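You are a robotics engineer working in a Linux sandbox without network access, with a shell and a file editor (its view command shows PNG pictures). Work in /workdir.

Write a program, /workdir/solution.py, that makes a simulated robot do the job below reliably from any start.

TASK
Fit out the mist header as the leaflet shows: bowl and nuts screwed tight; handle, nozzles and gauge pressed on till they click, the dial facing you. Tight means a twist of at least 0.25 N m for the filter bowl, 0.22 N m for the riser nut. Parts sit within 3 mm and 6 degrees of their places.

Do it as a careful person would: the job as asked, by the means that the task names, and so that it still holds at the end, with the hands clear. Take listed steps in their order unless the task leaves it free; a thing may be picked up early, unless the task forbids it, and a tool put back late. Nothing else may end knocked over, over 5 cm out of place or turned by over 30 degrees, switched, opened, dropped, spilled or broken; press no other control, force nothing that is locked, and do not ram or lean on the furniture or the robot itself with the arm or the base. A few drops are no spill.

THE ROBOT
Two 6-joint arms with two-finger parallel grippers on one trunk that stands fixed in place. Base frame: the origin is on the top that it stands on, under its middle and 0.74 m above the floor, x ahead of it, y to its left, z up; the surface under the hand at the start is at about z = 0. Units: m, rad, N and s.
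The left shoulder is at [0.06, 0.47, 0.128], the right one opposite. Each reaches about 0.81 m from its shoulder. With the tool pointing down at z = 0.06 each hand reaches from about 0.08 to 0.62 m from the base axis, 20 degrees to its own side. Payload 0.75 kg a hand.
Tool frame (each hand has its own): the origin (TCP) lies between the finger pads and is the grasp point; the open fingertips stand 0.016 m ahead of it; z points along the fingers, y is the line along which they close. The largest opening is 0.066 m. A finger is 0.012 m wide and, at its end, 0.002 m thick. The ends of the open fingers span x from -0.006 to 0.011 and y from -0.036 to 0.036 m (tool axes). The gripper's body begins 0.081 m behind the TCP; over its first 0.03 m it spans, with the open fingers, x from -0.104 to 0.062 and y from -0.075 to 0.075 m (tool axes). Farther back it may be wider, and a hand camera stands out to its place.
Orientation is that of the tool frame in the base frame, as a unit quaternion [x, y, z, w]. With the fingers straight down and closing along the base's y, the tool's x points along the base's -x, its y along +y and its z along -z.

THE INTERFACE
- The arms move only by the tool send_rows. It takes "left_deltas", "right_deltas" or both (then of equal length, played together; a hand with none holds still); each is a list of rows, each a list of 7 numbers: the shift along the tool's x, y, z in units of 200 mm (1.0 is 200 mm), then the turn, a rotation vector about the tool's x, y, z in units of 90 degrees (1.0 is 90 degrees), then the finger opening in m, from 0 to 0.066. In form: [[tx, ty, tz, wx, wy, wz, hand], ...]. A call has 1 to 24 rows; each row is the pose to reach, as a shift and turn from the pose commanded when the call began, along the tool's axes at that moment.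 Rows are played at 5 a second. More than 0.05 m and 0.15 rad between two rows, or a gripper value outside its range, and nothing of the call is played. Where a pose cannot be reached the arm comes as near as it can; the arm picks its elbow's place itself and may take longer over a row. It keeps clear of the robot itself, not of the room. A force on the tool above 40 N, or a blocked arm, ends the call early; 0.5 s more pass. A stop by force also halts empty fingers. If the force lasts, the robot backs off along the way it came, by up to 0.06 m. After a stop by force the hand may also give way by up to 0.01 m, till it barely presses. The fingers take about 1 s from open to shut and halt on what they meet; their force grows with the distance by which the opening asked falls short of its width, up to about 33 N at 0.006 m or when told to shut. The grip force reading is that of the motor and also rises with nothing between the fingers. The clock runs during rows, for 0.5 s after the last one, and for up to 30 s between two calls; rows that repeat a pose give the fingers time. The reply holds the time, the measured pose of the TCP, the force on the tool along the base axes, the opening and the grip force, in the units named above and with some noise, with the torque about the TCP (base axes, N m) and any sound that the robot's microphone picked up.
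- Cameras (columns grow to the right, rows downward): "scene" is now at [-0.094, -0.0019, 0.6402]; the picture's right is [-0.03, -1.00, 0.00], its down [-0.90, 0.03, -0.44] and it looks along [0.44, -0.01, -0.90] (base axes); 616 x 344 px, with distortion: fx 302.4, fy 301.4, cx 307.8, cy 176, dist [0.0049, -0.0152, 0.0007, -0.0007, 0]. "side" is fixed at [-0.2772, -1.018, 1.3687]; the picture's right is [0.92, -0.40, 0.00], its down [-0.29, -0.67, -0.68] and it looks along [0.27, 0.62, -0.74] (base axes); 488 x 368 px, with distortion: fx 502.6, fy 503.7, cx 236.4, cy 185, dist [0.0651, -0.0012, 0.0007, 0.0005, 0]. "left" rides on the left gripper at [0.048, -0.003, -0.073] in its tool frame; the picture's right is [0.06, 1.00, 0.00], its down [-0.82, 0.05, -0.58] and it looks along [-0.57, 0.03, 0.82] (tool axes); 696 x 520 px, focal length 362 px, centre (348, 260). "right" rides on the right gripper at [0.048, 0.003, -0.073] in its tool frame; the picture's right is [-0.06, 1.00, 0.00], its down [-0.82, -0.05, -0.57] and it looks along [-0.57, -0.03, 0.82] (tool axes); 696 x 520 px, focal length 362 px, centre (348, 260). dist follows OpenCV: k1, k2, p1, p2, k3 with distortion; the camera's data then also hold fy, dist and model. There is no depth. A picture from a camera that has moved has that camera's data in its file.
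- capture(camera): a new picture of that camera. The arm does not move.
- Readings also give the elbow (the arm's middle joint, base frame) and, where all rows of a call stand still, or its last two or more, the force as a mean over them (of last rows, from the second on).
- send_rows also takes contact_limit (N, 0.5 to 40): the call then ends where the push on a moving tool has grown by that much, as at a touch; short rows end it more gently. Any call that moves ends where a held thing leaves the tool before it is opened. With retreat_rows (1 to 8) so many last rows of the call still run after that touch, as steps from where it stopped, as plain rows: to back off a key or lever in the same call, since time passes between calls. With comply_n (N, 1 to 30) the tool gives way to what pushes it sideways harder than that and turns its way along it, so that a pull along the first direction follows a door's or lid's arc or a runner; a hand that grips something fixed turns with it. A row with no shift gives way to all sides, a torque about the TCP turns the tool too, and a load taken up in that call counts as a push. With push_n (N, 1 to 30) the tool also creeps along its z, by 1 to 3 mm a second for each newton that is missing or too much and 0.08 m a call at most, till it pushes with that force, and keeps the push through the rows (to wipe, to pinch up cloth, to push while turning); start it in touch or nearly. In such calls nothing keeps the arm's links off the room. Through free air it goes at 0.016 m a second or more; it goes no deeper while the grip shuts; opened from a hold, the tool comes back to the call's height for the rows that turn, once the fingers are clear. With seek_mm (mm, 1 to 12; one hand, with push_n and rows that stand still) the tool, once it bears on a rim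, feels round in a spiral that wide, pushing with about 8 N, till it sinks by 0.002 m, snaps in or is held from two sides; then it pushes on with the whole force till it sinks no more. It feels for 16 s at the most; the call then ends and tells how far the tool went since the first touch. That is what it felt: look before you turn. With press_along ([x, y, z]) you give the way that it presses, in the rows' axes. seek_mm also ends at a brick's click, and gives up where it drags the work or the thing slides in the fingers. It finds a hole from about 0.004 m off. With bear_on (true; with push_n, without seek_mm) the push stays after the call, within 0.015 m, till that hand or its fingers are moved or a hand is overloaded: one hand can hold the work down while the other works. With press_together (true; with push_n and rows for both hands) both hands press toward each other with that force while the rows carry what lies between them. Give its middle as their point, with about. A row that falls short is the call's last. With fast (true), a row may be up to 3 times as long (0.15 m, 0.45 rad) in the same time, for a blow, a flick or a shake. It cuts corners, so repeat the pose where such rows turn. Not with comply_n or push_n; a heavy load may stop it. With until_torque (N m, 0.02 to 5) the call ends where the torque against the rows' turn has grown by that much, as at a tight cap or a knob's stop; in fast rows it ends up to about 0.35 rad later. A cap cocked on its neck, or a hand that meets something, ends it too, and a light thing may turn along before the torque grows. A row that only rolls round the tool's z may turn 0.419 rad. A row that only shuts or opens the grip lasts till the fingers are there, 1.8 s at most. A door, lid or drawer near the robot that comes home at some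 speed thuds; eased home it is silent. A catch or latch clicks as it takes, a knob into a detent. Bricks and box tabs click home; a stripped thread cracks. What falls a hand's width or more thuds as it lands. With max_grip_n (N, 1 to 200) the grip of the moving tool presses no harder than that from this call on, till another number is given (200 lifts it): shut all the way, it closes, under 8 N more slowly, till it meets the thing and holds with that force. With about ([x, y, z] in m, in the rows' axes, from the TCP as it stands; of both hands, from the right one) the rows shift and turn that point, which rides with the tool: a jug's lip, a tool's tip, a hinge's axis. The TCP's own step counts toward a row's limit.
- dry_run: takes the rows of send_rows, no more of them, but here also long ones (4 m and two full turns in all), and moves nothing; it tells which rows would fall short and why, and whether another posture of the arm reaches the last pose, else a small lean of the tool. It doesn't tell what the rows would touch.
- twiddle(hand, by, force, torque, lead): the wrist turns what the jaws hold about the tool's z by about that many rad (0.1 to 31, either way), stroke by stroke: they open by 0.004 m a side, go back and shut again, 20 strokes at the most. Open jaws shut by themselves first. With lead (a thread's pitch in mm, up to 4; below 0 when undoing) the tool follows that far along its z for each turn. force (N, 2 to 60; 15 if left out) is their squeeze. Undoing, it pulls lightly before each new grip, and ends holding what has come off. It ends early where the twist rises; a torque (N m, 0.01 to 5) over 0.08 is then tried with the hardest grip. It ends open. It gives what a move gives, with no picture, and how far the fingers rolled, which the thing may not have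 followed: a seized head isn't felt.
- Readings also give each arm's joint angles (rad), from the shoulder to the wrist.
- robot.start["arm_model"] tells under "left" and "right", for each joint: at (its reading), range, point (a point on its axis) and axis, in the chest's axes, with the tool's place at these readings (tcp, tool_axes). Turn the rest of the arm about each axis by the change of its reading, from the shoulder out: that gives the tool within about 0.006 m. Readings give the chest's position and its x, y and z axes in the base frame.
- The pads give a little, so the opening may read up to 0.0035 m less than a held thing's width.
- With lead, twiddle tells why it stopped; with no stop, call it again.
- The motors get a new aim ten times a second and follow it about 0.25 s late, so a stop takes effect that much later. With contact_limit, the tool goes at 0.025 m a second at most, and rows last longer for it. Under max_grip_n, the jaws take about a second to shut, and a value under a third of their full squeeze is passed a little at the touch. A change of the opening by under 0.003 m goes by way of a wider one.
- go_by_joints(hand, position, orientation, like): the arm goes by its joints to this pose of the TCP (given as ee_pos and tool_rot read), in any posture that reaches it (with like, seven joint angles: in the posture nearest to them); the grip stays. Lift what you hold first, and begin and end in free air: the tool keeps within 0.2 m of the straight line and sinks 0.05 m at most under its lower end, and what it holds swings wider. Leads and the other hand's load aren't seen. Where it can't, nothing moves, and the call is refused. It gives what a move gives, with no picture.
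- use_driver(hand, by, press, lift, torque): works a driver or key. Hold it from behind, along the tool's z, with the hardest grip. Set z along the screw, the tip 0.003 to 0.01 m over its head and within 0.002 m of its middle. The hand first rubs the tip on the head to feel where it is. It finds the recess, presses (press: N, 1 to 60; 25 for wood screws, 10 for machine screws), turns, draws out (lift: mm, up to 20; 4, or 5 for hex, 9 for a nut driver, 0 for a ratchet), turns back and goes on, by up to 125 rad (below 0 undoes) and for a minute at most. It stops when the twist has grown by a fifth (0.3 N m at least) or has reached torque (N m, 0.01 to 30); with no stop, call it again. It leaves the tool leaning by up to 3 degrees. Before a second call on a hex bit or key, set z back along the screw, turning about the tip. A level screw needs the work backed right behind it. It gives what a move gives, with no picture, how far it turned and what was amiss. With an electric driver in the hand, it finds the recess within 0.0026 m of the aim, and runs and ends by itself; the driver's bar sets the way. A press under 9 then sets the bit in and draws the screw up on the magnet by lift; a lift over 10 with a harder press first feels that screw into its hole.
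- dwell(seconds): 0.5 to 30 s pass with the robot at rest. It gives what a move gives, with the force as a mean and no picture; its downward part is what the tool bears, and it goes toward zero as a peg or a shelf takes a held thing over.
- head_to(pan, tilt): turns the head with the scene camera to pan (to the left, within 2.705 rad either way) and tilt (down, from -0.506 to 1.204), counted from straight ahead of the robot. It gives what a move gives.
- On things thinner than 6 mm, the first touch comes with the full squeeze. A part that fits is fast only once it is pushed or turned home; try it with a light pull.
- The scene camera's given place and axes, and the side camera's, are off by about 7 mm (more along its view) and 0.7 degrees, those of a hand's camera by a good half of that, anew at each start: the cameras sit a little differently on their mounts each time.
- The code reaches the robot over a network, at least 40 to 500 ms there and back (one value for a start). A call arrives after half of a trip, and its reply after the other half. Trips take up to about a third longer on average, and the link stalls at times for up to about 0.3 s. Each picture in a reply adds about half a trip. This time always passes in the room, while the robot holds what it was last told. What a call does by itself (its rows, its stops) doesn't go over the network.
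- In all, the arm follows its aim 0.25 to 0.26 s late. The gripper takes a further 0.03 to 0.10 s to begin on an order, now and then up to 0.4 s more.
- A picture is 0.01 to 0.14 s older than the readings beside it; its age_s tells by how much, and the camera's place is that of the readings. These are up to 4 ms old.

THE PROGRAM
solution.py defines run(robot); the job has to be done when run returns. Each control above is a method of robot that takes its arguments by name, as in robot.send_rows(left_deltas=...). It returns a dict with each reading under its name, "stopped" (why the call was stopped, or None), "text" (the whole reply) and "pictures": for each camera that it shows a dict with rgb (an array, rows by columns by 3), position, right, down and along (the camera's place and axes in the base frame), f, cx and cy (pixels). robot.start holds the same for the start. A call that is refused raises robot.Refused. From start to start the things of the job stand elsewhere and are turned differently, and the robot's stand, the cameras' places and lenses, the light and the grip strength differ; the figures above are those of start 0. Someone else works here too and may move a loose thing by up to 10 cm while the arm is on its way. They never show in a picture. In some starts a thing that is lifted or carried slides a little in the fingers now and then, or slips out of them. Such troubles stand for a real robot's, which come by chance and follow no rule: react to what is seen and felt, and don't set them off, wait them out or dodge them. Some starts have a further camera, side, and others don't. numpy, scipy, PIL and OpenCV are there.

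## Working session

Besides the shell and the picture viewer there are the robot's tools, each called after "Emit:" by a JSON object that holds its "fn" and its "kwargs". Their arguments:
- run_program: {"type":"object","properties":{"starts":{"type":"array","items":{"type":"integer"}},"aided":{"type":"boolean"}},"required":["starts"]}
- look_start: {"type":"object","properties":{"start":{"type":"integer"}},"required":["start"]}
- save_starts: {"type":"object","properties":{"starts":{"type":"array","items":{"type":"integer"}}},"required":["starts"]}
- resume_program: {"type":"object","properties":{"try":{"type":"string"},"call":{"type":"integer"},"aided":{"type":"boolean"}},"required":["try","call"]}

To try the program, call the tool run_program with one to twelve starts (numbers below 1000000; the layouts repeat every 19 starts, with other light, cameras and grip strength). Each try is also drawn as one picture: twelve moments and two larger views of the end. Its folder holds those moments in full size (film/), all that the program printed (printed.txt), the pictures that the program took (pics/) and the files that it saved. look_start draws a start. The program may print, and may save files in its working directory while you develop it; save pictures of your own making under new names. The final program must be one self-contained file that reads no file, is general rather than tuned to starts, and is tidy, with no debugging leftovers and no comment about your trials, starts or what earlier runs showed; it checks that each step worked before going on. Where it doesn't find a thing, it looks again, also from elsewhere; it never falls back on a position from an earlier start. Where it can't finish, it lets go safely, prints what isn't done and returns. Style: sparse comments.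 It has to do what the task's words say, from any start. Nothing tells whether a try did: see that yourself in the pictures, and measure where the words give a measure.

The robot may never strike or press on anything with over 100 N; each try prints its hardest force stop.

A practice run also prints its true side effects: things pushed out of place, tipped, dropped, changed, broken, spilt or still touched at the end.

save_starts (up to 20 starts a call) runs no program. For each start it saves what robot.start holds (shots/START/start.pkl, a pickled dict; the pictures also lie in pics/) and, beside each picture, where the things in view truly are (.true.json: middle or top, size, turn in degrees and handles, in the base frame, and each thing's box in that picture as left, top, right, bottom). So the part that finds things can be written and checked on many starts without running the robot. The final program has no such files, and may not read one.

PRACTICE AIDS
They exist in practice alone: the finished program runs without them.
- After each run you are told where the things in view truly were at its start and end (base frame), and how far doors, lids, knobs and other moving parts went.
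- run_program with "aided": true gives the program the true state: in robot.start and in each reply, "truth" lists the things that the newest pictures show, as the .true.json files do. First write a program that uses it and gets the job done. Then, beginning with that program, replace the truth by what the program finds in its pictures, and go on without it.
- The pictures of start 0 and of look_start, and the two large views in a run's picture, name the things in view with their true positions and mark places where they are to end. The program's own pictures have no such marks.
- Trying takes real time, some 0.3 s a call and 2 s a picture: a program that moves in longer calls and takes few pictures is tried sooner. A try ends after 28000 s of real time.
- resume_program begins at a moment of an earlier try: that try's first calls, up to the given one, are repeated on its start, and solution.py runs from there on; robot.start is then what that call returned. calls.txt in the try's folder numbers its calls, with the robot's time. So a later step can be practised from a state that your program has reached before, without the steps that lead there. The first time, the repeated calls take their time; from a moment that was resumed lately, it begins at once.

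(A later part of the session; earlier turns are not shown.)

```bash
cd /workdir && cat src/l_job.py
```

```text
# ---------------------------------------------------------------- the job

THREAD = 6 * np.pi


class Job:
    def __init__(self, robot):
        self.robot, self.arms = robot, [Arm(robot, hand) for hand in ("left", "right")]
        self.bench = self.planner = self.busy = self.attempt = self.touched = self.unchecked = None
        self.todo = {kind: list(xs) for kind, xs in STEPS.items()}

    # ---- getting about

    def travel(self, arm, goal):
        if self.busy not in (None, arm):
            self.park(self.busy)
        self.busy = arm
        if not arm.sure:
            arm.regain_aim()
        arm.play(route(arm, goal, self.bench.cloud() if self.bench else np.zeros((0, 3))))
        arm.set_aim(arm.aim)

    def park(self, arm):
        self.travel(arm, pose((0.2, 0.52 * arm.side, 0.3), DOWN))
        self.busy = None

    def rise(self, arm, height):
        """Lifts the tool straight, as far as it reaches."""
        goal = moved(arm.tool, height * Z) if arm.load else backed(arm.tool, height)
        path = reachable(arm.straight(arm.tool, goal, 8 * MM))
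        if path:
            arm.play(path)

    # ---- looking

    def scene_view(self, pan, tilt=1.05):
        self.robot.head_to(pan=pan, tilt=tilt)
        view = View(self.robot.capture(camera="scene")["pictures"]["scene"], unsure=8)
        view.free = uncovered(view, joined(arm.shape for arm in self.arms)) > 0
        return view

    def find_header(self):
        for pan, tilt in ((0, 1.05), (0.25, 0.95), (-0.25, 1.15)):
            view = self.scene_view(pan, tilt)
            header = spot_header(view)
            leaflet = None if header is None else spot_leaflet(view, header)
            if leaflet is not None:
                self.bench = Bench(header, leaflet)
                self.planner = Planner(self.bench, self.arms)
                return self.bench.search(view)
        raise Trouble("the header and its leaflet weren't found")

    def hover(self, arm, at, yaw):
        self.travel(arm, pulled_in(arm.chain, upright(at, yaw) @ pose(turn=DOWN), 0.57))

    def calibrate(self, arm):
        """Learns how the arm misreads, from views of the header in several postures."""
        mounted, found = arm.find_mount(self.robot.start["pictures"][arm.hand]), 0
        if not mounted and not arm.find_mount(self.robot.capture(camera=arm.hand)["pictures"][arm.hand]):
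            raise Trouble(f"the {arm.hand} fingers weren't found in their camera")
        for x, yaw, z in ((60, 0, 0.2), (150, -50, 0.17), (150, 35, 0.16), (100, -20, 0.22), (200, 0, 0.2)):
            self.hover(arm, carry(self.bench.header, (-x * arm.side * MM, -0.02, z)), yaw * arm.side * DEG)
            view, seen = self.find_self(arm)
            if seen:
                found += 1
                self.bench.update(view)
            if found == 3:
                return
        raise Trouble(f"the {arm.hand} hand's camera didn't find the header")

    def survey(self, kinds):
        """Looks from more and more places till no part of these kinds is missing."""
        def views():
            if self.busy:
                self.park(self.busy)
            for pan in (0, 0.5, -0.5):
                yield self.scene_view(pan)
            for x, y in ((0.42, 0.18), (0.12, 0.15), (0.42, 0.42), (0.25, 0.05)):
                for arm in self.arms:
                    self.hover(arm, (x, y * arm.side, 0.25), np.pi * (x < 0.2) * 0.6 * -arm.side)
                    yield arm.look()

        looks = views()
        while any(map(self.bench.missing, kinds)) and (view := next(looks, None)):
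            known = list(self.bench.loose)
            self.bench.update(view)
            for thing in list(self.bench.loose):
                if thing.kind in self.bench.upset and thing not in known:
                    self.look_closer(thing)

    def look_closer(self, thing):
        """Finds a part anew from close above, where it shows whether and how it has fallen."""
        arm = min(self.arms, key=lambda arm: norm(arm.chain.shoulder - thing.middle))
        self.hover(arm, thing.middle + 0.09 * Z, 0)
        self.bench.loose.remove(thing)
        self.bench.search(arm.look())

    def find_load(self, arm, view):
        if not arm.find_load(view, self.bench.fixtures + self.bench.shapes()):
            raise Trouble(f"the {arm.load.kind.name} isn't in the fingers as it should be")

    def find_self(self, arm):
        view = arm.look()
        return view, arm.find_self(view, self.bench.header, self.bench.shapes())

    # ---- handling a part

    def take(self, move):
        arm, thing, bench = move.arm, move.thing, self.bench
        kind, thing.frame, arm.opening = thing.kind, move.frame, thing.kind.opening
        tool = thing.frame @ move.hold
        self.attempt = (arm, tool)
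        self.travel(arm, pulled_in(arm.chain, tool @ pose(-Z * max(0.13 - tool[2, 3], 0.06)), 0.59))
        bench.update(arm.look(), thing)
        if thing not in bench.loose or norm(gap(move.frame, thing.frame)[:3]) > 25 * MM:
            raise Trouble(f"the {kind.name} isn't where it was")
        cost, frame = self.planner.taking(thing, arm, move.hold)
        if cost > HOPELESS:
            raise Trouble(f"there is no room to take the {kind.name} this way")
        thing.frame, self.attempt = frame, (arm, frame @ move.hold)
        for _ in range(3):
            before = thing.frame
            self.travel(arm, backed(before @ move.hold, kind.clearing))
            if not bench.check(arm.look(), thing, rise=1.0):
                if thing in bench.loose:
                    bench.loose.remove(thing)
                raise Trouble(f"the {kind.name} isn't where it was")
            if norm(gap(before, thing.frame)[:2]) < 3 * MM:
                break
        tool = thing.frame @ move.hold
        if room(gripper(kind.opening), tool, bench.cloud(thing)).min() < -2 * MM:
            raise Trouble(f"there is no room to take the {kind.name} this way")
        arm.settle(backed(tool, kind.clearing - 4 * MM), 1.5 * MM)
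        self.touched = kind
        arm.line(tool)
        if arm.settle(tool, 1 * MM) > 3 * MM:
            raise Trouble(f"the fingers didn't get round the {kind.name}")
        self.grip(arm, kind)
        held = inverse(arm.tool) @ thing.frame
        arm.load, arm.held = thing, moved(held, -carry(held, kind.grip * Z) * Y)
        bench.loose.remove(thing)
        self.rise(arm, 30 * MM)
        self.find_load(arm, arm.look())

    @staticmethod
    def grip(arm, kind):
        arm.fingers(0.0)
        if not -4 * MM < arm.gap - kind.width < 2.5 * MM:
            raise Trouble(f"the fingers didn't get hold of the {kind.name}")

    @staticmethod
    def height(arm, goal):
        return (arm.tool @ arm.held)[2, 3] - goal[2, 3]

    @staticmethod
    def carrying(arm, goal, up, aside=(0, 0)):
        """The tool's pose that has the load's foot so far above goal."""
        return moved(goal, (*aside, up)) @ inverse(arm.held)

    @staticmethod
    def let_go(arm):
        thing, arm.load = arm.load, None
        arm.relax()
        arm.fingers(thing.kind.opening)

    def set_down(self, arm, spot):
        """Stands the load on the bench."""
        thing, self.attempt = arm.load, (arm, self.carrying(arm, spot, 0))
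        self.travel(arm, self.carrying(arm, spot, 15 * MM))
        with suppress(Trouble):
            self.find_load(arm, arm.look())
        arm.line(self.carrying(arm, spot, 5 * MM))
        for depth in (3, 6, 9):
            arm.line(self.carrying(arm, spot, -depth * MM), 2 * MM)
            if self.height(arm, spot) > (2.5 - depth) * MM:
                break
        thing.frame, thing.unsure = spot, 3.0
        self.bench.loose.append(thing)
        self.let_go(arm)
        self.rise(arm, thing.kind.clearing)
        self.bench.update(arm.look(), thing)
        if thing not in self.bench.loose:
            raise Trouble(f"the {thing.kind.name} didn't stay where it was set down")

    def line_up(self, arm, x):
        """Brings the load just over its place, as the hand's camera sees both; gives its seat."""
        kind, planned, steady = arm.load.kind, None, 0
        for _ in range(7):
            if planned is None or norm(gap(planned, arm.held) / (1, 1, 1, 15, 15, 15)) > 5 * MM:
                (cost, seat), planned, steady = self.planner.fitting(kind, x, arm, inverse(arm.held)), arm.held, 0
                if cost > HOPELESS:
                    raise Trouble(f"the {kind.name} can't be put on as it is held")
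                self.attempt = (arm, self.carrying(arm, seat, 0))
                self.travel(arm, self.carrying(arm, seat, kind.entry + 12 * MM))
            else:
                arm.line(self.carrying(arm, seat, kind.entry + 5 * MM))
            before, (view, found) = arm.tool @ arm.held, self.find_self(arm)
            self.find_load(arm, view)
            steady += found
            if not found:
                self.planner.shunned.append(self.attempt)
                planned = None
            elif steady > 1 and norm(gap(before, arm.tool @ arm.held)[:3]) < 1.5 * MM:
                return seat
        raise Trouble("the hand's place over the header isn't clear")

    def lower(self, arm, seat, tries):
        """Slides the load down as far as it goes freely; where it catches, tries a little aside."""
        kind, free = arm.load.kind, arm.load.kind.travel + 2 * MM
        for n in tries:
            aside = 0.8 * MM * np.sqrt(n) * np.array([np.cos(2.4 * n), np.sin(2.4 * n)])
            above = self.carrying(arm, seat, min(self.height(arm, seat) + 4 * MM, kind.entry + 3 * MM), aside)
            if n != tries[0]:
                arm.line(above)
            arm.settle(above, 0.7 * MM)
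            lag, patience = 0.0, (4 if kind is GAUGE else 6) * MM
            while (now := self.height(arm, seat)) > free and lag < patience:
                aim = max(now - 9 * MM, min(kind.travel - 3 * MM, now - patience - 1 * MM))
                arm.line(self.carrying(arm, seat, aim, aside), 4 * MM)
                lag = self.height(arm, seat) - aim
            if now <= free:
                return kind is not GAUGE or self.entered(arm, seat)
        return False

    def entered(self, arm, seat):
        """Whether the load's foot is still over its seat, and hasn't caught and swung aside."""
        self.find_load(arm, arm.look())
        return norm(gap(arm.tool @ arm.held, seat)[:2]) < 5 * MM

    def press(self, arm, seat):
        """Presses the load on, harder and harder, till it clicks and is home."""
        aim = self.height(arm, seat)
        for _ in range(14):
            aim -= 3 * MM
            arm.play([arm.solve(self.carrying(arm, seat, aim))])
            if arm.force[2] > (16 if arm.clicked else 30) or self.height(arm, seat) < -5 * MM:
                break
        return arm.clicked

    def put_on(self, arm, x):
        """Leaves the load at the place x, home or resting on its thread. One that slips may land there too."""
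        thing, kind, arm.clicked = arm.load, arm.load.kind, False
        try:
            for tries in np.arange(8).reshape(8, 1) if kind is GAUGE else np.arange(16).reshape(4, 4):
                seat = self.line_up(arm, x)
                if self.lower(arm, seat, tries) and (not kind.clicks or self.press(arm, seat)):
                    self.let_go(arm)
                    break
                arm.line(self.carrying(arm, seat, kind.entry + 8 * MM))
            else:
                raise Trouble(f"the {kind.name} didn't go on")
        finally:
            if not arm.load:
                thing.frame = moved(self.bench.seat(kind, x), Z * kind.thread)
                self.bench.fitted.append(thing)
                self.unchecked = (thing, x)
        self.rise(arm, kind.entry + 12 * MM if kind is NUT else kind.clearing)

    def tighten(self, thing, seat):
        """Turns a part on its thread, stroke by stroke, till it is tight in two grips from different sides."""
        kind, running, tight, stalls, stuck = thing.kind, [], 0, 0, False
        arm, tilt, low, high, entrance = self.planner.stroke(kind, seat)

        def tool(yaw, up=0.0):
            return moved(seat, Z * (kind.thread * max(1 - thing.turned / THREAD, 0) + up)) @ turning(kind, yaw, tilt)

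        def swing(start, end, step=0.13, up=0.0, **options):
            yaws = np.linspace(start, end, int(abs(end - start) / step) + 2)[1:]
            return arm.play([arm.solve(tool(yaw, up)) for yaw in yaws], **options)

        def stroke(start, near):
            """Turns till the stroke ends or something holds it; gives the yaw, if it stuck, and if on the twist."""
            yaw, offset, stopped, twist = start, gap(tool(start), arm.tool)[:2], False, 0.0
            while yaw > low + 0.02 and twist < kind.tight + 0.09 and not stopped:
                left, testing = THREAD - 0.25 - thing.turned, tight and start - yaw < 0.3
                step = min(0.025 if testing or twist > 0.05 else 0.08 if near else np.clip(left, 0.08, 1), yaw - low)
                stopped = not swing(yaw, yaw - step, 0.1, -2 * MM, **({"until_torque": 0.2} if step > 0.1 else {}))
                went = step - wrap(yaw_of(arm.tool @ inverse(tool(yaw - step))))
                yaw, thing.turned = yaw - (went if stopped else step), thing.turned + went
                twist = -arm.torque @ arm.tool[:3, 2] - np.median(running or [0.1])
                if twist < 0.08 and not stopped and not testing:
                    running.append(-arm.torque @ arm.tool[:3, 2])
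                stopped |= norm(gap(tool(yaw), arm.tool)[:2] - offset) > 4 * MM
            return yaw, stopped or twist >= kind.tight + 0.09, twist >= kind.tight + 0.09

        yaw, above = entrance, kind.entry if kind is NUT else kind.clearing
        arm.opening, self.attempt = kind.width + 10 * MM, (arm, tool(yaw))
        self.travel(arm, tool(yaw, above))
        self.find_self(arm)
        arm.settle(tool(yaw, above - 4 * MM), 1.5 * MM)
        arm.line(tool(yaw))
        while tight < 2 and stalls < 10 and thing.turned < 1.6 * THREAD:
            near = thing.turned > THREAD - 0.3
            start = min(high, max(yaw, low + 1.2)) if near else high
            if stuck:
                start = min(high, max(yaw + 0.7, low + 1.2)) if yaw + 0.4 < high else max(yaw - 0.5, low + 0.2)
            swing(yaw, start)
            self.grip(arm, kind)
            yaw, stuck, twisted = stroke(start, near)
            if start - yaw >= 0.3:
                tight = int(twisted)
            elif stuck:
                tight, stalls = tight + twisted, stalls + 1
                if start == high and thing.turned < THREAD - 1:
                    high = max(high - 0.3, (low + high) / 2)
            arm.relax()
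            arm.fingers(kind.width + 10 * MM)
            if not arm.sure:
                arm.regain_aim()
        swing(yaw, entrance)
        self.rise(arm, above + 8 * MM)
        if tight < 2:
            raise Trouble(f"the {kind.name} didn't come tight")
        thing.frame = seat

    def confirm(self, arm, thing):
        """Makes sure that a part just put on is where it should be; else it counts as loose or lost."""
        kind, seen = thing.kind, None
        for yaw in (None, 0.5, -0.5, 1.2):
            if yaw is not None:
                self.hover(arm, thing.frame[:3, 3] + Z * (kind.height + 0.04), yaw * arm.side)
            view, placed = self.find_self(arm)
            found = self.bench.match(view, thing, 2, rise=3, lean=2)
            miss = gap(*(frame @ pose(Z * kind.height / 2) for frame in (thing.frame, found.frame)))
            if found.good(0.4) and norm(miss[:3]) < 4 * MM and norm(miss[3:]) < 6 * DEG:
                return
            if placed and found.good(0.6):
                seen = found.frame
        self.bench.fitted.remove(thing)
        self.unchecked = None
        if seen is not None:
            self.bench.loose.append(Thing(kind, seen))
        raise Trouble(f"the {kind.name} isn't on the header as it should be")

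    # ---- the steps

    def fetch(self, move):
        self.take(move)
        if move.x is None:
            self.set_down(move.arm, move.spot)
        else:
            self.put_on(move.arm, move.x)

    def fit_next(self, kind):
        """Takes the next part of a kind one carry further, and finishes it once it is on."""
        if not self.unchecked:
            self.survey([kind])
            if not any(thing.kind is kind for thing in self.bench.loose):
                self.bench.upset.add(kind)
                raise Trouble(f"no {kind.name} was found", weight=3)
            self.fetch(self.planner.next_move(kind, self.todo[kind]))
        if self.unchecked:
            thing, x = self.unchecked
            if kind.tight and thing.frame[2, 3] > kind.seat + 1 * MM:
                if not thing.turned:
                    self.confirm(self.busy, thing)
                self.tighten(thing, self.bench.seat(kind, x))
            self.confirm(self.busy, thing)
            self.todo[kind].remove(x)
            self.unchecked = self.attempt = self.touched = None
            self.planner.shunned.clear()

    def fit_one(self, kind):
        count = len(self.todo[kind])
        for _ in range(4):
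            self.fit_next(kind)
            if len(self.todo[kind]) < count:
                return
        raise Trouble(f"the {kind.name} can't be brought to its place", weight=3)

    def make_room(self):
        """Moves the parts that would be hard to get at later."""
        for thing in list(self.bench.loose):
            if thing in self.bench.loose and self.planner.hemmed_in(thing):
                self.fetch(self.planner.relay(thing, STEPS[thing.kind]))

    def persist(self, step, *arguments, patience=6):
        """Does a step, and begins it anew after trouble as long as patience lasts."""
        while True:
            try:
                return step(*arguments)
            except Trouble as trouble:
                patience -= trouble.weight
                self.recover()
                if patience <= 0:
                    raise

    def prepare(self):
        for arm in self.arms:
            self.persist(self.park, arm)
        self.persist(self.find_header, patience=2)
        for arm in self.arms:
            self.persist(self.calibrate, arm, patience=3)
        self.persist(self.survey, STEPS)
        with suppress(Trouble):
            self.persist(self.make_room, patience=3)

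    def assemble(self):
        for kind, xs in self.todo.items():
            while xs:
                self.persist(self.fit_one, kind, patience=8)

    def recover(self):
        """Frees the working hand after trouble, and takes it up out of the way."""
        arm = self.busy
        if self.touched:
            self.bench.upset.add(self.touched)
        for _ in range(3 if arm and self.planner else 0):
            with suppress(Trouble):
                if self.attempt:
                    self.planner.shunned.append(self.attempt)
                    self.attempt = None
                arm.regain_aim()
                if arm.load:
                    self.rise(arm, 30 * MM)
                    thing = arm.load
                    spot = self.planner.free_spot(thing, arm, inverse(arm.held), STEPS[thing.kind])
                    return self.set_down(arm, spot)
                arm.fingers(min(max(arm.opening, arm.gap + 12 * MM), OPEN))
                return self.rise(arm, 80 * MM)

    def withdraw(self):
        """Leaves both hands empty and clear of the work."""
        if self.busy:
            if self.busy.load or self.busy.opening == 0:
                self.recover()
            self.persist(self.park, self.busy, patience=3)


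def run(robot):
    job = Job(robot)
    try:
        job.prepare()
        job.assemble()
    except Exception as trouble:
        left = ", ".join(f"{len(xs)} {kind.name}" for kind, xs in job.todo.items() if xs)
        print(f"Stopped: {trouble}. Not fitted: {left}.")
    else:
        print("All parts are fitted.")
    with suppress(Trouble, robot.Refused):
        job.withdraw()
```

```bash
cd /workdir && cat src/j_bench.py src/k_plan.py
```

```text
# ---------------------------------------------------------------- what is on the bench

class Thing:
    """A part; its place is known to about unsure mm. On a thread, it has been turned so far."""

    def __init__(self, kind, frame, unsure=2.0):
        self.kind, self.frame, self.unsure, self.turned = kind, frame, unsure, 0.0

    @property
    def shape(self):
        return self.kind.shape.at(self.frame)

    @property
    def cloud(self):
        return carry(self.frame, self.kind.cloud)

    @property
    def middle(self):
        return carry(self.frame, self.kind.middle)

    @property
    def lying(self):
        return self.frame[2, 2] < 0.5

    def overlaps(self, other):
        return norm((self.middle - other.middle)[:2]) <= 0.8 * (self.kind.radius + other.kind.radius)


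class Bench:
    """The header, the parts that are loose or fitted, the stands that parts wait on, and what may have fallen."""

    def __init__(self, header, leaflet):
        self.header = header
        self.fixtures = HEADER.at(header) + BODY + LEAFLET.at(leaflet)
        self.fixed = self.fixtures.cloud(16 * MM)
        self.loose, self.fitted, self.stands, self.upset = [], [], {}, set()

    def shapes(self, without=None):
        return joined(thing.shape for thing in self.loose + self.fitted if thing is not without)

    def cloud(self, without=None):
        things = [thing.cloud for thing in self.loose + self.fitted if thing is not without]
        return np.vstack([self.fixed, *self.stands.values(), *things])

    def seat(self, kind, x):
        return self.header @ pose((x * MM, 0, kind.seat))

    def missing(self, kind):
        return max(len(STEPS[kind]) - sum(thing.kind is kind for thing in self.loose + self.fitted), 0)

    def match(self, view, thing, far, rise=0.3, lean=0.2, guess=None):
        """Fits a thing that is up to about far mm off, rise mm in height and lean degrees."""
        kind, guess = thing.kind, Thing(thing.kind, thing.frame if guess is None else guess)
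        around = self.fixtures + self.shapes(thing)
        about = guess.middle if guess.lying else guess.frame[:3, 3]
        stand = post(30, -8, 14, "wood") if kind is RISER and about[2] < 0.02 and not guess.lying else Shape()
        scale = view.f * MM / norm(about - view.eye)
        weight = doubt(np.eye(4), (far, far, rise), (lean, lean, 20 if kind.period or guess.lying else 0.01))
        return fit(view, lambda frame: outline(view, kind.shape.at(frame), around + stand.at(frame), 2 + (scale > 1)),
                   guess.frame, weight, about, int(min(1.5 * far * scale, 40)),
                   (8, 5, 3, 2, 2) if scale > 1 else (4, 3, 2, 2))

    def clear_pixels(self, view, without=None):
        return uncovered(view, self.fixtures + self.shapes(without))

    def check(self, view, thing, rise=0.3):
        """Updates a loose thing from a view, and forgets it where it is plainly gone."""
        clear = self.clear_pixels(view, thing)
        pixels = view.project(thing.cloud[None])
        if lookup(view.free.astype(np.float32), pixels).mean() < 0.5:
            return False
        guesses = [thing.frame]
        if thing.kind.stand and thing.unsure > 6 and not thing.lying:
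            guesses = [pose((*thing.frame[:2, 3], z), thing.frame[:3, :3]) for z in (thing.kind.stand, 0)]
        found = max((self.match(view, thing, max(thing.unsure, 6), rise, guess=guess) for guess in guesses),
                    key=lambda option: option.share + 5 * option.frame[2, 3])
        likeness = resemblance(view, thing.kind.shape.at(found.frame), np.zeros((1, 3)), clear)[0]
        hidden = lookup(clear, pixels).mean() < 0.8
        if found.good(0.25, 12) and likeness > 0.4 or hidden and found.good(0.55, 15):
            unsure = 20 * norm(found.frame[:3, 3] - view.eye) + view.unsure
            if unsure < thing.unsure + 3 or norm(gap(thing.frame, found.frame)[:3]) > 2 * unsure * MM:
                thing.frame, thing.unsure = levelled(thing.frame, found.frame), unsure
            return True
        if not hidden and likeness < 0.3:
            self.loose.remove(thing)
        return False

    def search(self, view):
        """Adds the missing parts that show in a view, the plainest first."""
        clear, options = self.clear_pixels(view), []
        for kind in filter(self.missing, STEPS):
            frames = sightings(view, kind, standing(kind), clear)
            if kind in self.upset:
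                frames += sightings(view, kind, fallen(kind), clear, 12)
            for frame in frames:
                found = self.match(view, Thing(kind, frame), 4)
                thing = Thing(kind, levelled(frame, found.frame), 10 + view.unsure)
                options.append((found.share * (1 if thing.lying else 1 - 10 * (kind.stand - frame[2, 3])), thing))
        while options:
            options = [(share, thing) for share, thing in options
                       if self.missing(thing.kind) and not any(map(thing.overlaps, self.loose))]
            worth = [share * resemblance(view, thing.shape, np.zeros((1, 3)), clear)[0] for share, thing in options]
            if max(worth, default=0) < 0.27:
                break
            self.loose.append(options.pop(np.argmax(worth))[1])
            clear = self.clear_pixels(view)
        self.note_rest(view)
        self.note_block(view)

    def update(self, view, sought=None):
        """Takes in a view; the thing sought is forgotten unless it shows."""
        for thing in list(self.loose):
            if norm(thing.frame[:3, 3] - view.eye) < 0.42 or view.unsure:
                if not self.check(view, thing) and thing is sought and thing in self.loose:
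                    self.loose.remove(thing)
        self.search(view)

    def on_stand(self, kind):
        return [thing.frame[:3, 3] * (1, 1, 0) for thing in self.loose
                if thing.kind is kind and abs(thing.frame[2, 3] - kind.stand) < 4 * MM]

    def note_rest(self, view):
        """The seal waits on two rails; which way they run shows through it from close by."""
        for at in self.on_stand(SEAL):
            rest = post(52, 0, 6, "wood").at(upright(at))
            run = np.arange(-18, 18.1, 0.5) * MM
            patch = np.stack(np.meshgrid(run, run, [0.0], indexing="ij"), -1)[:, :, 0]
            pixels = view.project(at + SEAL.stand * Z + patch)
            if norm(at - view.eye) < 0.3 and view.shows(pixels).all():
                across = np.dot((1, 1j), np.reshape(np.gradient(lookup(view.tones[..., 0], pixels)), (2, -1)))
                doubled = across[norm(patch).ravel() < 17 * MM] ** 2
                width = 21 if abs(doubled.sum()) > 0.4 * abs(doubled).sum() else 42
                rest += block((-width, -42, 0), (width, 42, 18), "wood").at(upright(at, np.angle(doubled.sum()) / 2))
            elif SEAL in self.stands and norm(self.stands[SEAL][:, :2].mean(0) - at[:2]) < 20 * MM:
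                return
            self.stands[SEAL] = rest.cloud(7 * MM)

    def note_block(self, view):
        """The risers wait in a block that has a spare hole at its long end."""
        risers = self.on_stand(RISER)
        if len(risers) == 3 and RISER not in self.stands:
            middle = np.mean(risers, 0)
            way = unit(max(risers, key=lambda at: norm(at - middle)) - middle)
            holes = middle + 22 * MM * Z + np.array([[way], [-way]]) * np.linspace(0.108, 0.122, 9)[:, None]
            dark = (1 - view.likeness(PAINT["wood"])) * self.clear_pixels(view)
            way = way * (1, -1)[lookup(dark, view.project(holes)).max(1).argmax()]
            self.stands[RISER] = block((-70, -30, 0), (140, 30, 22), "wood").at(
                upright(middle, np.arctan2(way[1], way[0]))).cloud(12 * MM)


def standing(kind):
    """The poses, about the origin, in which a part may wait."""
    yaws = np.arange(0, kind.period, np.pi / 4) if kind.period else [0]
    return [upright(Z * height, yaw) for yaw in yaws for height in {kind.stand, 0.0}]


def fallen(kind):
    """The poses, about the origin, in which a part may lie."""
    return [pose(turn=Z * yaw) @ frame for yaw in np.arange(24) * 15 * DEG for frame in kind.lying]


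def levelled(before, after):
    """The pose after, but leaning just as before did."""
    return pose(after[:3, 3], (pose(turn=Z * gap(before, after)[5]) @ before)[:3, :3])


# ---------------------------------------------------------------- planning

DOWN = np.diag([-1.0, 1.0, -1.0])
PAD_X = 2 * MM
TILTS = np.array([0, 7, -7, 14, -14, 21, -21, 28, -28]) * DEG
RELAY_COST, HOPELESS = 3.0, 25.0
HAND = gripper(50 * MM).cloud(20 * MM)


def grasp(kind, yaw, tilt, roll=0.0):
    """The tool's pose in a part's frame; with tilt above zero the camera's side is the lower."""
    return (upright(Z * kind.grip, yaw) @ pose(turn=X * roll) @ pose(turn=-Y * tilt)
            @ pose(turn=DOWN) @ pose((-PAD_X, 0, -kind.ahead)))


def turning(kind, yaw, tilt):
    """The grasp to turn a part with: higher than for carrying, so that the gripper passes over the risers."""
    return moved(grasp(kind, yaw, tilt), 4 * MM * Z)


def backed(tool, distance):
    """The tool's pose so far up, along the fingers' pads."""
    return moved(tool, distance * unit(Z - tool[2, 1] * tool[:3, 1]))


def twins(frame, period):
    """The poses in which a part looks the same."""
    return [frame @ pose(turn=Z * yaw) for yaw in np.arange(0, 6.28, period or 15 * DEG)]


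def room(body, tool, cloud):
    """How far each solid of body, carried by the tool, keeps from the cloud and the bench."""
    near = carry(inverse(tool), cloud[norm(cloud - carry(tool, -0.08 * Z)) < 0.19])
    frames = tool @ body.frames
    above = frames[:, 2, 3] - (np.abs(frames[:, 2, :3]) * body.halves).sum(1) + 4 * MM
    return np.minimum(body.distances(near).min(1, initial=0.1), above)


def crowding(rooms):
    """The cost of passing things that closely; the gripper's body wants more room than its fingers."""
    scale = np.where(np.arange(len(rooms)) < 7, 7 * MM, 3 * MM)
    return np.exp(-np.maximum(rooms, -0.01) / scale).max() * 5 + 20 * (rooms.min() < 0)


def near_body(arm, joints):
    """The cost of a posture close to the robot's body, which it keeps off by its own readings."""
    tool = arm.chain.forward(joints)
    if min(norm(tool[:2, 3]), norm(tool[:2, 3] - arm.chain.shoulder[:2])) > 0.22:
        return 0.0
    return 4 * np.exp(-max(BODY.distances(carry(tool, HAND)).min(), -0.01) / (9 * MM))


def strain(arm, tools):
    """The cost of the postures for these poses and of the way down to them; infinite if out of reach."""
    cost = 0.0
    if norm(tools[0][:2, 3]) < 0.22:
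        way = (arm.solve(pulled_in(arm.chain, moved(tools[0], up * Z), 0.585), rounds=1) for up in (0.1, 0.2, 0.28))
        cost = max((near_body(arm, joints) for joints in way if joints is not None), default=0.0)
    for tool in tools:
        joints = arm.solve(tool, 0.1, rounds=1)
        if joints is None:
            return np.inf
        cost = max(cost, (np.exp(-(joints[2] - 0.25) / 0.15) + np.exp(-(joints[4] - 0.3) / 0.2)
                          + np.exp((joints[2] - 2.6) / 0.1) + 0.1 * (joints[5] / 2) ** 2 + near_body(arm, joints)))
    return cost


def beside(cloud, kind, seat):
    """The cloud without what a part sits on or over."""
    local = carry(inverse(seat), cloud)
    return cloud[(norm(local[:, :2]) > 0.03) | (local[:, 2] > kind.height)]


def leaning(angle):
    return 0.5 * (angle / (14 * DEG)) ** 2


def holds(kind, in_relay=False):
    """The ways to hold a part, with their costs. The gauge goes across its rim, its stem in view."""
    if kind is GAUGE:
        return [(leaning(tilt - 12 * DEG) + 0.6 * leaning(roll) + 1.2 * (yaw < 0), grasp(kind, yaw, tilt, roll))
                for yaw, tilt, roll in product((np.pi / 2, -np.pi / 2), TILTS, TILTS)]
    shifts = [(0.0, 0 * Z)]
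    if kind is SEAL:
        shifts += [(1.8, 5 * MM * Z)]
    if kind is HANDLE and in_relay:
        shifts += [(0.9, 18 * MM * X), (0.9, -18 * MM * X)]
    return [(cost + leaning(tilt), pose(shift) @ grasp(kind, 0, tilt))
            for (cost, shift), tilt in product(shifts, TILTS)]


def spare_holds(thing):
    """The ways to hold a thing on its way to a spot. One that lies is taken halfway to upright."""
    if not thing.lying:
        return holds(thing.kind, True)
    yaws = (np.pi / 2, -np.pi / 2) if thing.kind is GAUGE else (0,)
    return [(0.5 * (yaw < 0) + 0.5 * (tilt < 0) + abs(tilt) / 14 - 3, grasp(thing.kind, yaw, tilt * DEG))
            for yaw, tilt in product(yaws, (49, 56, 63, -49, -56, -63))]


class Move:
    """One carry: arm takes the thing, seen as frame, with hold; it goes to the place x or to spot."""

    def __init__(self, arm, thing, frame, hold, x=None, spot=None):
        self.arm, self.thing, self.frame, self.hold, self.x, self.spot = arm, thing, frame, hold, x, spot


class Planner:
    """Chooses parts, arms and grasps, and shuns tool poses that have given trouble."""

    def __init__(self, bench, arms):
        self.bench, self.arms, self.shunned = bench, arms, []

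    def qualms(self, arm, tool):
        misses = [gap(tool, other) for hand, other in self.shunned if hand is arm]
        return sum(np.exp(-(norm(miss[:2]) / 0.04) ** 2) * (1 + 2 * np.exp(-(norm(miss[3:]) / 0.6) ** 2))
                   for miss in misses)

    def best_twin(self, arm, kind, frames, hold, rise, cloud, facing=0.0):
        """The cheapest of frames to hold a part at, and up to rise above: (cost, frame)."""
        body, options = gripper(kind.opening), []
        for frame in frames:
            tool = frame @ hold
            cost = self.qualms(arm, tool) + facing * (1 + tool[0, 0])
            options.append((cost + strain(arm, [tool, moved(tool, rise * Z)]), frame))
        best = (np.inf, None)
        for cost, frame in sorted(options, key=lambda option: option[0]):
            if cost >= best[0]:
                break
            tool = frame @ hold
            way = (tool, backed(tool, rise / 2), backed(tool, rise), moved(tool, rise * Z),
                   pulled_in(arm.chain, moved(tool, (rise + 40 * MM) * Z), 0.585))
            cost += max(crowding(room(body, passed, cloud)) for passed in way)
            best = cheapest([best, (cost, frame)])
        return best

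    def taking(self, thing, arm, hold, more=np.zeros((0, 3))):
        kind, cloud = thing.kind, np.vstack([self.bench.cloud(thing), more])
        return self.best_twin(arm, kind, twins(thing.frame, kind.period), hold, kind.clearing, cloud)

    def fitting(self, kind, x, arm, hold):
        seat, rise = self.bench.seat(kind, x), max(kind.entry + 12 * MM - kind.thread, kind.clearing)
        return self.best_twin(arm, kind, twins(seat, kind.period), moved(hold, kind.thread * Z), rise,
                              beside(self.bench.cloud(), kind, seat), 0.2)

    def best_hold(self, options, *costs):
        """The arm and the one of the holds for which the costs are least: (cost, (arm, hold))."""
        best = (np.inf, None)
        for cost, hold in sorted(options, key=lambda option: option[0]):
            for arm in self.arms:
                total = cost
                for price in costs:
                    total += price(arm, hold)[0] if total < best[0] else 0
                best = cheapest([best, (total, (arm, hold))])
        return best

    def next_move(self, kind, xs):
        """The next carry toward filling the places xs: straight there, or to a spot on the way."""
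        things = [thing for thing in self.bench.loose if thing.kind is kind]
        if all(thing.lying for thing in things):
            return self.relay(things[0], xs)
        things = [thing for thing in things if not thing.lying]
        taking = {thing: remembered(partial(self.taking, thing)) for thing in things}
        fitting = {x: remembered(partial(self.fitting, kind, x)) for x in xs}

        @lru_cache(None)
        def way(thing, x):
            direct, choice = self.best_hold(holds(kind), taking[thing], fitting[x])
            if direct < RELAY_COST:
                return direct, choice
            first, second = self.best_hold(holds(kind, True), taking[thing]), self.best_hold(holds(kind), fitting[x])
            return cheapest([(direct, choice), (first[0] + second[0] + RELAY_COST, None)])

        pairings = [list(zip(some, order)) for some in permutations(things, min(len(things), len(xs)))
                    for order in permutations(xs, len(some))]
        pairs = min(pairings, key=lambda pairs: sum(min(way(*pair)[0], 100) for pair in pairs))
        thing, x = min(pairs, key=lambda pair: way(*pair)[0])
        cost, choice = way(thing, x)
        if cost > HOPELESS:
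            raise Trouble(f"there is no room to handle the {kind.name}")
        if choice is None:
            return self.relay(thing, [x])
        return Move(choice[0], thing, taking[thing](*choice)[1], choice[1], x=x)

    def relay(self, thing, xs):
        """A carry that stands a thing on the open bench."""
        def room_at_spot(_, hold):
            return crowding(room(gripper(thing.kind.opening), hold, np.zeros((0, 3)))) * thing.lying, None

        cost, choice = self.best_hold(spare_holds(thing), room_at_spot, partial(self.taking, thing))
        if cost > HOPELESS:
            raise Trouble(f"there is no room to take the {thing.kind.name}")
        arm, hold = choice
        return Move(arm, thing, self.taking(thing, arm, hold)[1], hold, spot=self.free_spot(thing, arm, hold, xs))

    def hemmed_in(self, thing):
        """Whether the parts that are fitted before a thing would leave little room to take it."""
        earlier = list(STEPS)[:list(STEPS).index(thing.kind) + 1]
        more = np.vstack([carry(self.bench.seat(kind, x), kind.cloud) for kind in earlier for x in STEPS[kind]])
        if norm(more[:, :2] - thing.frame[:2, 3]).min() > 0.13:
            return False
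        now, later = (self.best_hold(holds(thing.kind, True), partial(self.taking, thing, more=cloud))[0]
                      for cloud in (more[:0], more))
        return now < HOPELESS and later > max(now + 1, RELAY_COST)

    def free_spot(self, thing, arm, hold, xs):
        """A pose on the open bench where arm can stand a thing, on its way to one of the places xs."""
        kind, cloud, options = thing.kind, self.bench.cloud(thing), []
        taker = min((self.best_hold(holds(kind), partial(self.fitting, kind, x)) for x in xs),
                    key=lambda option: option[0])[1]
        taker, next_hold = taker or (arm, hold)
        for at in GRID[35:130:6, 55:260:6].reshape(-1, 3):
            tool = upright(at) @ grasp(kind, 0, 0)
            far = max(norm(hand.chain.wrist(tool)) for hand in (arm, taker))
            free = norm(cloud[:, :2] - at[:2]).min() - kind.radius
            if far < 0.6 and free > 12 * MM and carry(inverse(self.bench.header), at)[1] < -0.1:
                cost = np.exp((far - 0.57) / 0.02) + 3 * np.exp(-free / 0.02) + np.exp((0.14 - norm(at)) / 0.03)
                options.append((cost, upright(at)))
        best = (np.inf, None)
        for cost, spot in sorted(options, key=lambda option: option[0])[:8]:
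            for frame in twins(spot, 30 * DEG) if kind.period else [spot]:
                put, goal = self.best_twin(arm, kind, twins(frame, kind.period), hold, kind.clearing, cloud)
                take = self.best_twin(taker, kind, twins(frame, kind.period), next_hold, kind.clearing, cloud)[0]
                best = cheapest([best, (cost + put + min(take, 10), goal)])
        if best[0] > HOPELESS:
            raise Trouble(f"there is no free spot for the {kind.name}")
        return best[1]

    def stroke(self, kind, seat):
        """The best way to turn a part: arm, tilt, the yaws about seat to turn between, and one to come in at."""
        body, cloud = gripper(kind.width + 10 * MM), beside(self.bench.cloud(), kind, seat)
        yaws, best = np.arange(128) * np.pi / 32, (np.inf, None)

        def roll(arm, tool):
            joints = [arm.solve(moved(tool, up * Z), 0.08, rounds=2) for up in (-2 * MM, kind.travel)]
            if any(angles is None for angles in joints) or crowding(room(body, tool, cloud)) > 3.3:
                return np.nan
            return joints[0][5]

        for tilt, arm in product(TILTS, self.arms):
            lean = leaning(tilt)
            if lean + 0.5 > best[0]:
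                break
            rolls = np.tile([roll(arm, seat @ turning(kind, yaw, tilt)) for yaw in yaws[:64]], 2)
            for run in np.split(yaws, np.flatnonzero(~(np.abs(np.diff(rolls)) < 1)) + 1):
                if len(run) > 3:
                    tools = [(yaw, seat @ turning(kind, yaw, tilt)) for yaw in run[::2]]
                    entering, yaw = cheapest([
                        (strain(arm, [moved(tool, (kind.entry + 12 * MM) * Z)]) + self.qualms(arm, tool)
                         + crowding(room(body, tool, cloud)), yaw) for yaw, tool in tools])
                    cost = lean + 3 / (run[-1] - run[0]) + 0.3 * entering
                    best = cheapest([best, (cost, (arm, tilt, run[0], run[-1], yaw))])
        if best[1] is None:
            raise Trouble(f"there is no room to turn the {kind.name}")
        return best[1]


def remembered(price):
    known = {}

    def recall(arm, hold):
        key = (arm, hold.tobytes())
        if key not in known:
            known[key] = price(arm, hold)
        return known[key]
    return recall


def reachable(path):
    return list(takewhile(lambda joints: joints is not None, path))


def route(arm, goal, cloud):
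    """A path to goal that goes up, over and down, well clear of things."""
    start, last, body = arm.tool, arm.solve(goal), gripper(max(arm.opening, arm.gap))
    if last is None:
        raise Trouble("the place is out of reach")
    if arm.load:
        body += arm.load.kind.shape.at(arm.held)

    def danger(path, limit):
        cost = 0.01 * len(path)
        for joints in path:
            if cost < limit:
                tool = arm.true_pose(joints)
                away = min(norm(tool[:3, 3] - end[:3, 3]) for end in (start, goal))
                spare = room(body, tool, cloud).min()
                cost += np.exp(-max(spare, -0.01) / min(1 * MM + 0.1 * away, 8 * MM)) * min(away / 0.02, 1) * 4
                cost += near_body(arm, joints)
        return cost

    def climb(end, height, reach):
        """The way up from one end, drawn in toward reach; it swerves where that gives more room."""
        rise, wrist, best = height - end[2, 3], arm.chain.wrist(end), (np.inf, [])
        for swerve in (0, 0.2, -0.2, 0.45, -0.45):
            if abs(swerve) < 0.2 * best[0]:
                top = pulled_in(arm.chain, moved(end, rise * (Z + swerve * unit(np.cross(Z, wrist)))),
                                max(reach, norm(wrist) - 0.3 * rise - 0.585 + reach))
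                path = reachable(arm.straight(end, top, 15 * MM))
                best = cheapest([best, (2 * abs(swerve) + danger(path, best[0]), path)])
        return best

    best, lowest = (np.inf, None), max(start[2, 3], goal[2, 3])
    for reach in (0.585, 0.5, 0.4):
        for height in np.arange(lowest, max(lowest + 0.01, 0.33), 0.03):
            if best[0] < height - lowest + 0.3:
                break
            (leaving, up), (coming, down) = (climb(end, height, reach) for end in (start, goal))
            down = down[::-1] + [last]
            across = sweep(arm.chain, up[-1] if up else arm.joints, down[0])
            cost = leaving + coming + danger(across, best[0] - leaving - coming)
            best = cheapest([best, (cost, up + across + down[1:])])
    return best[1]
```

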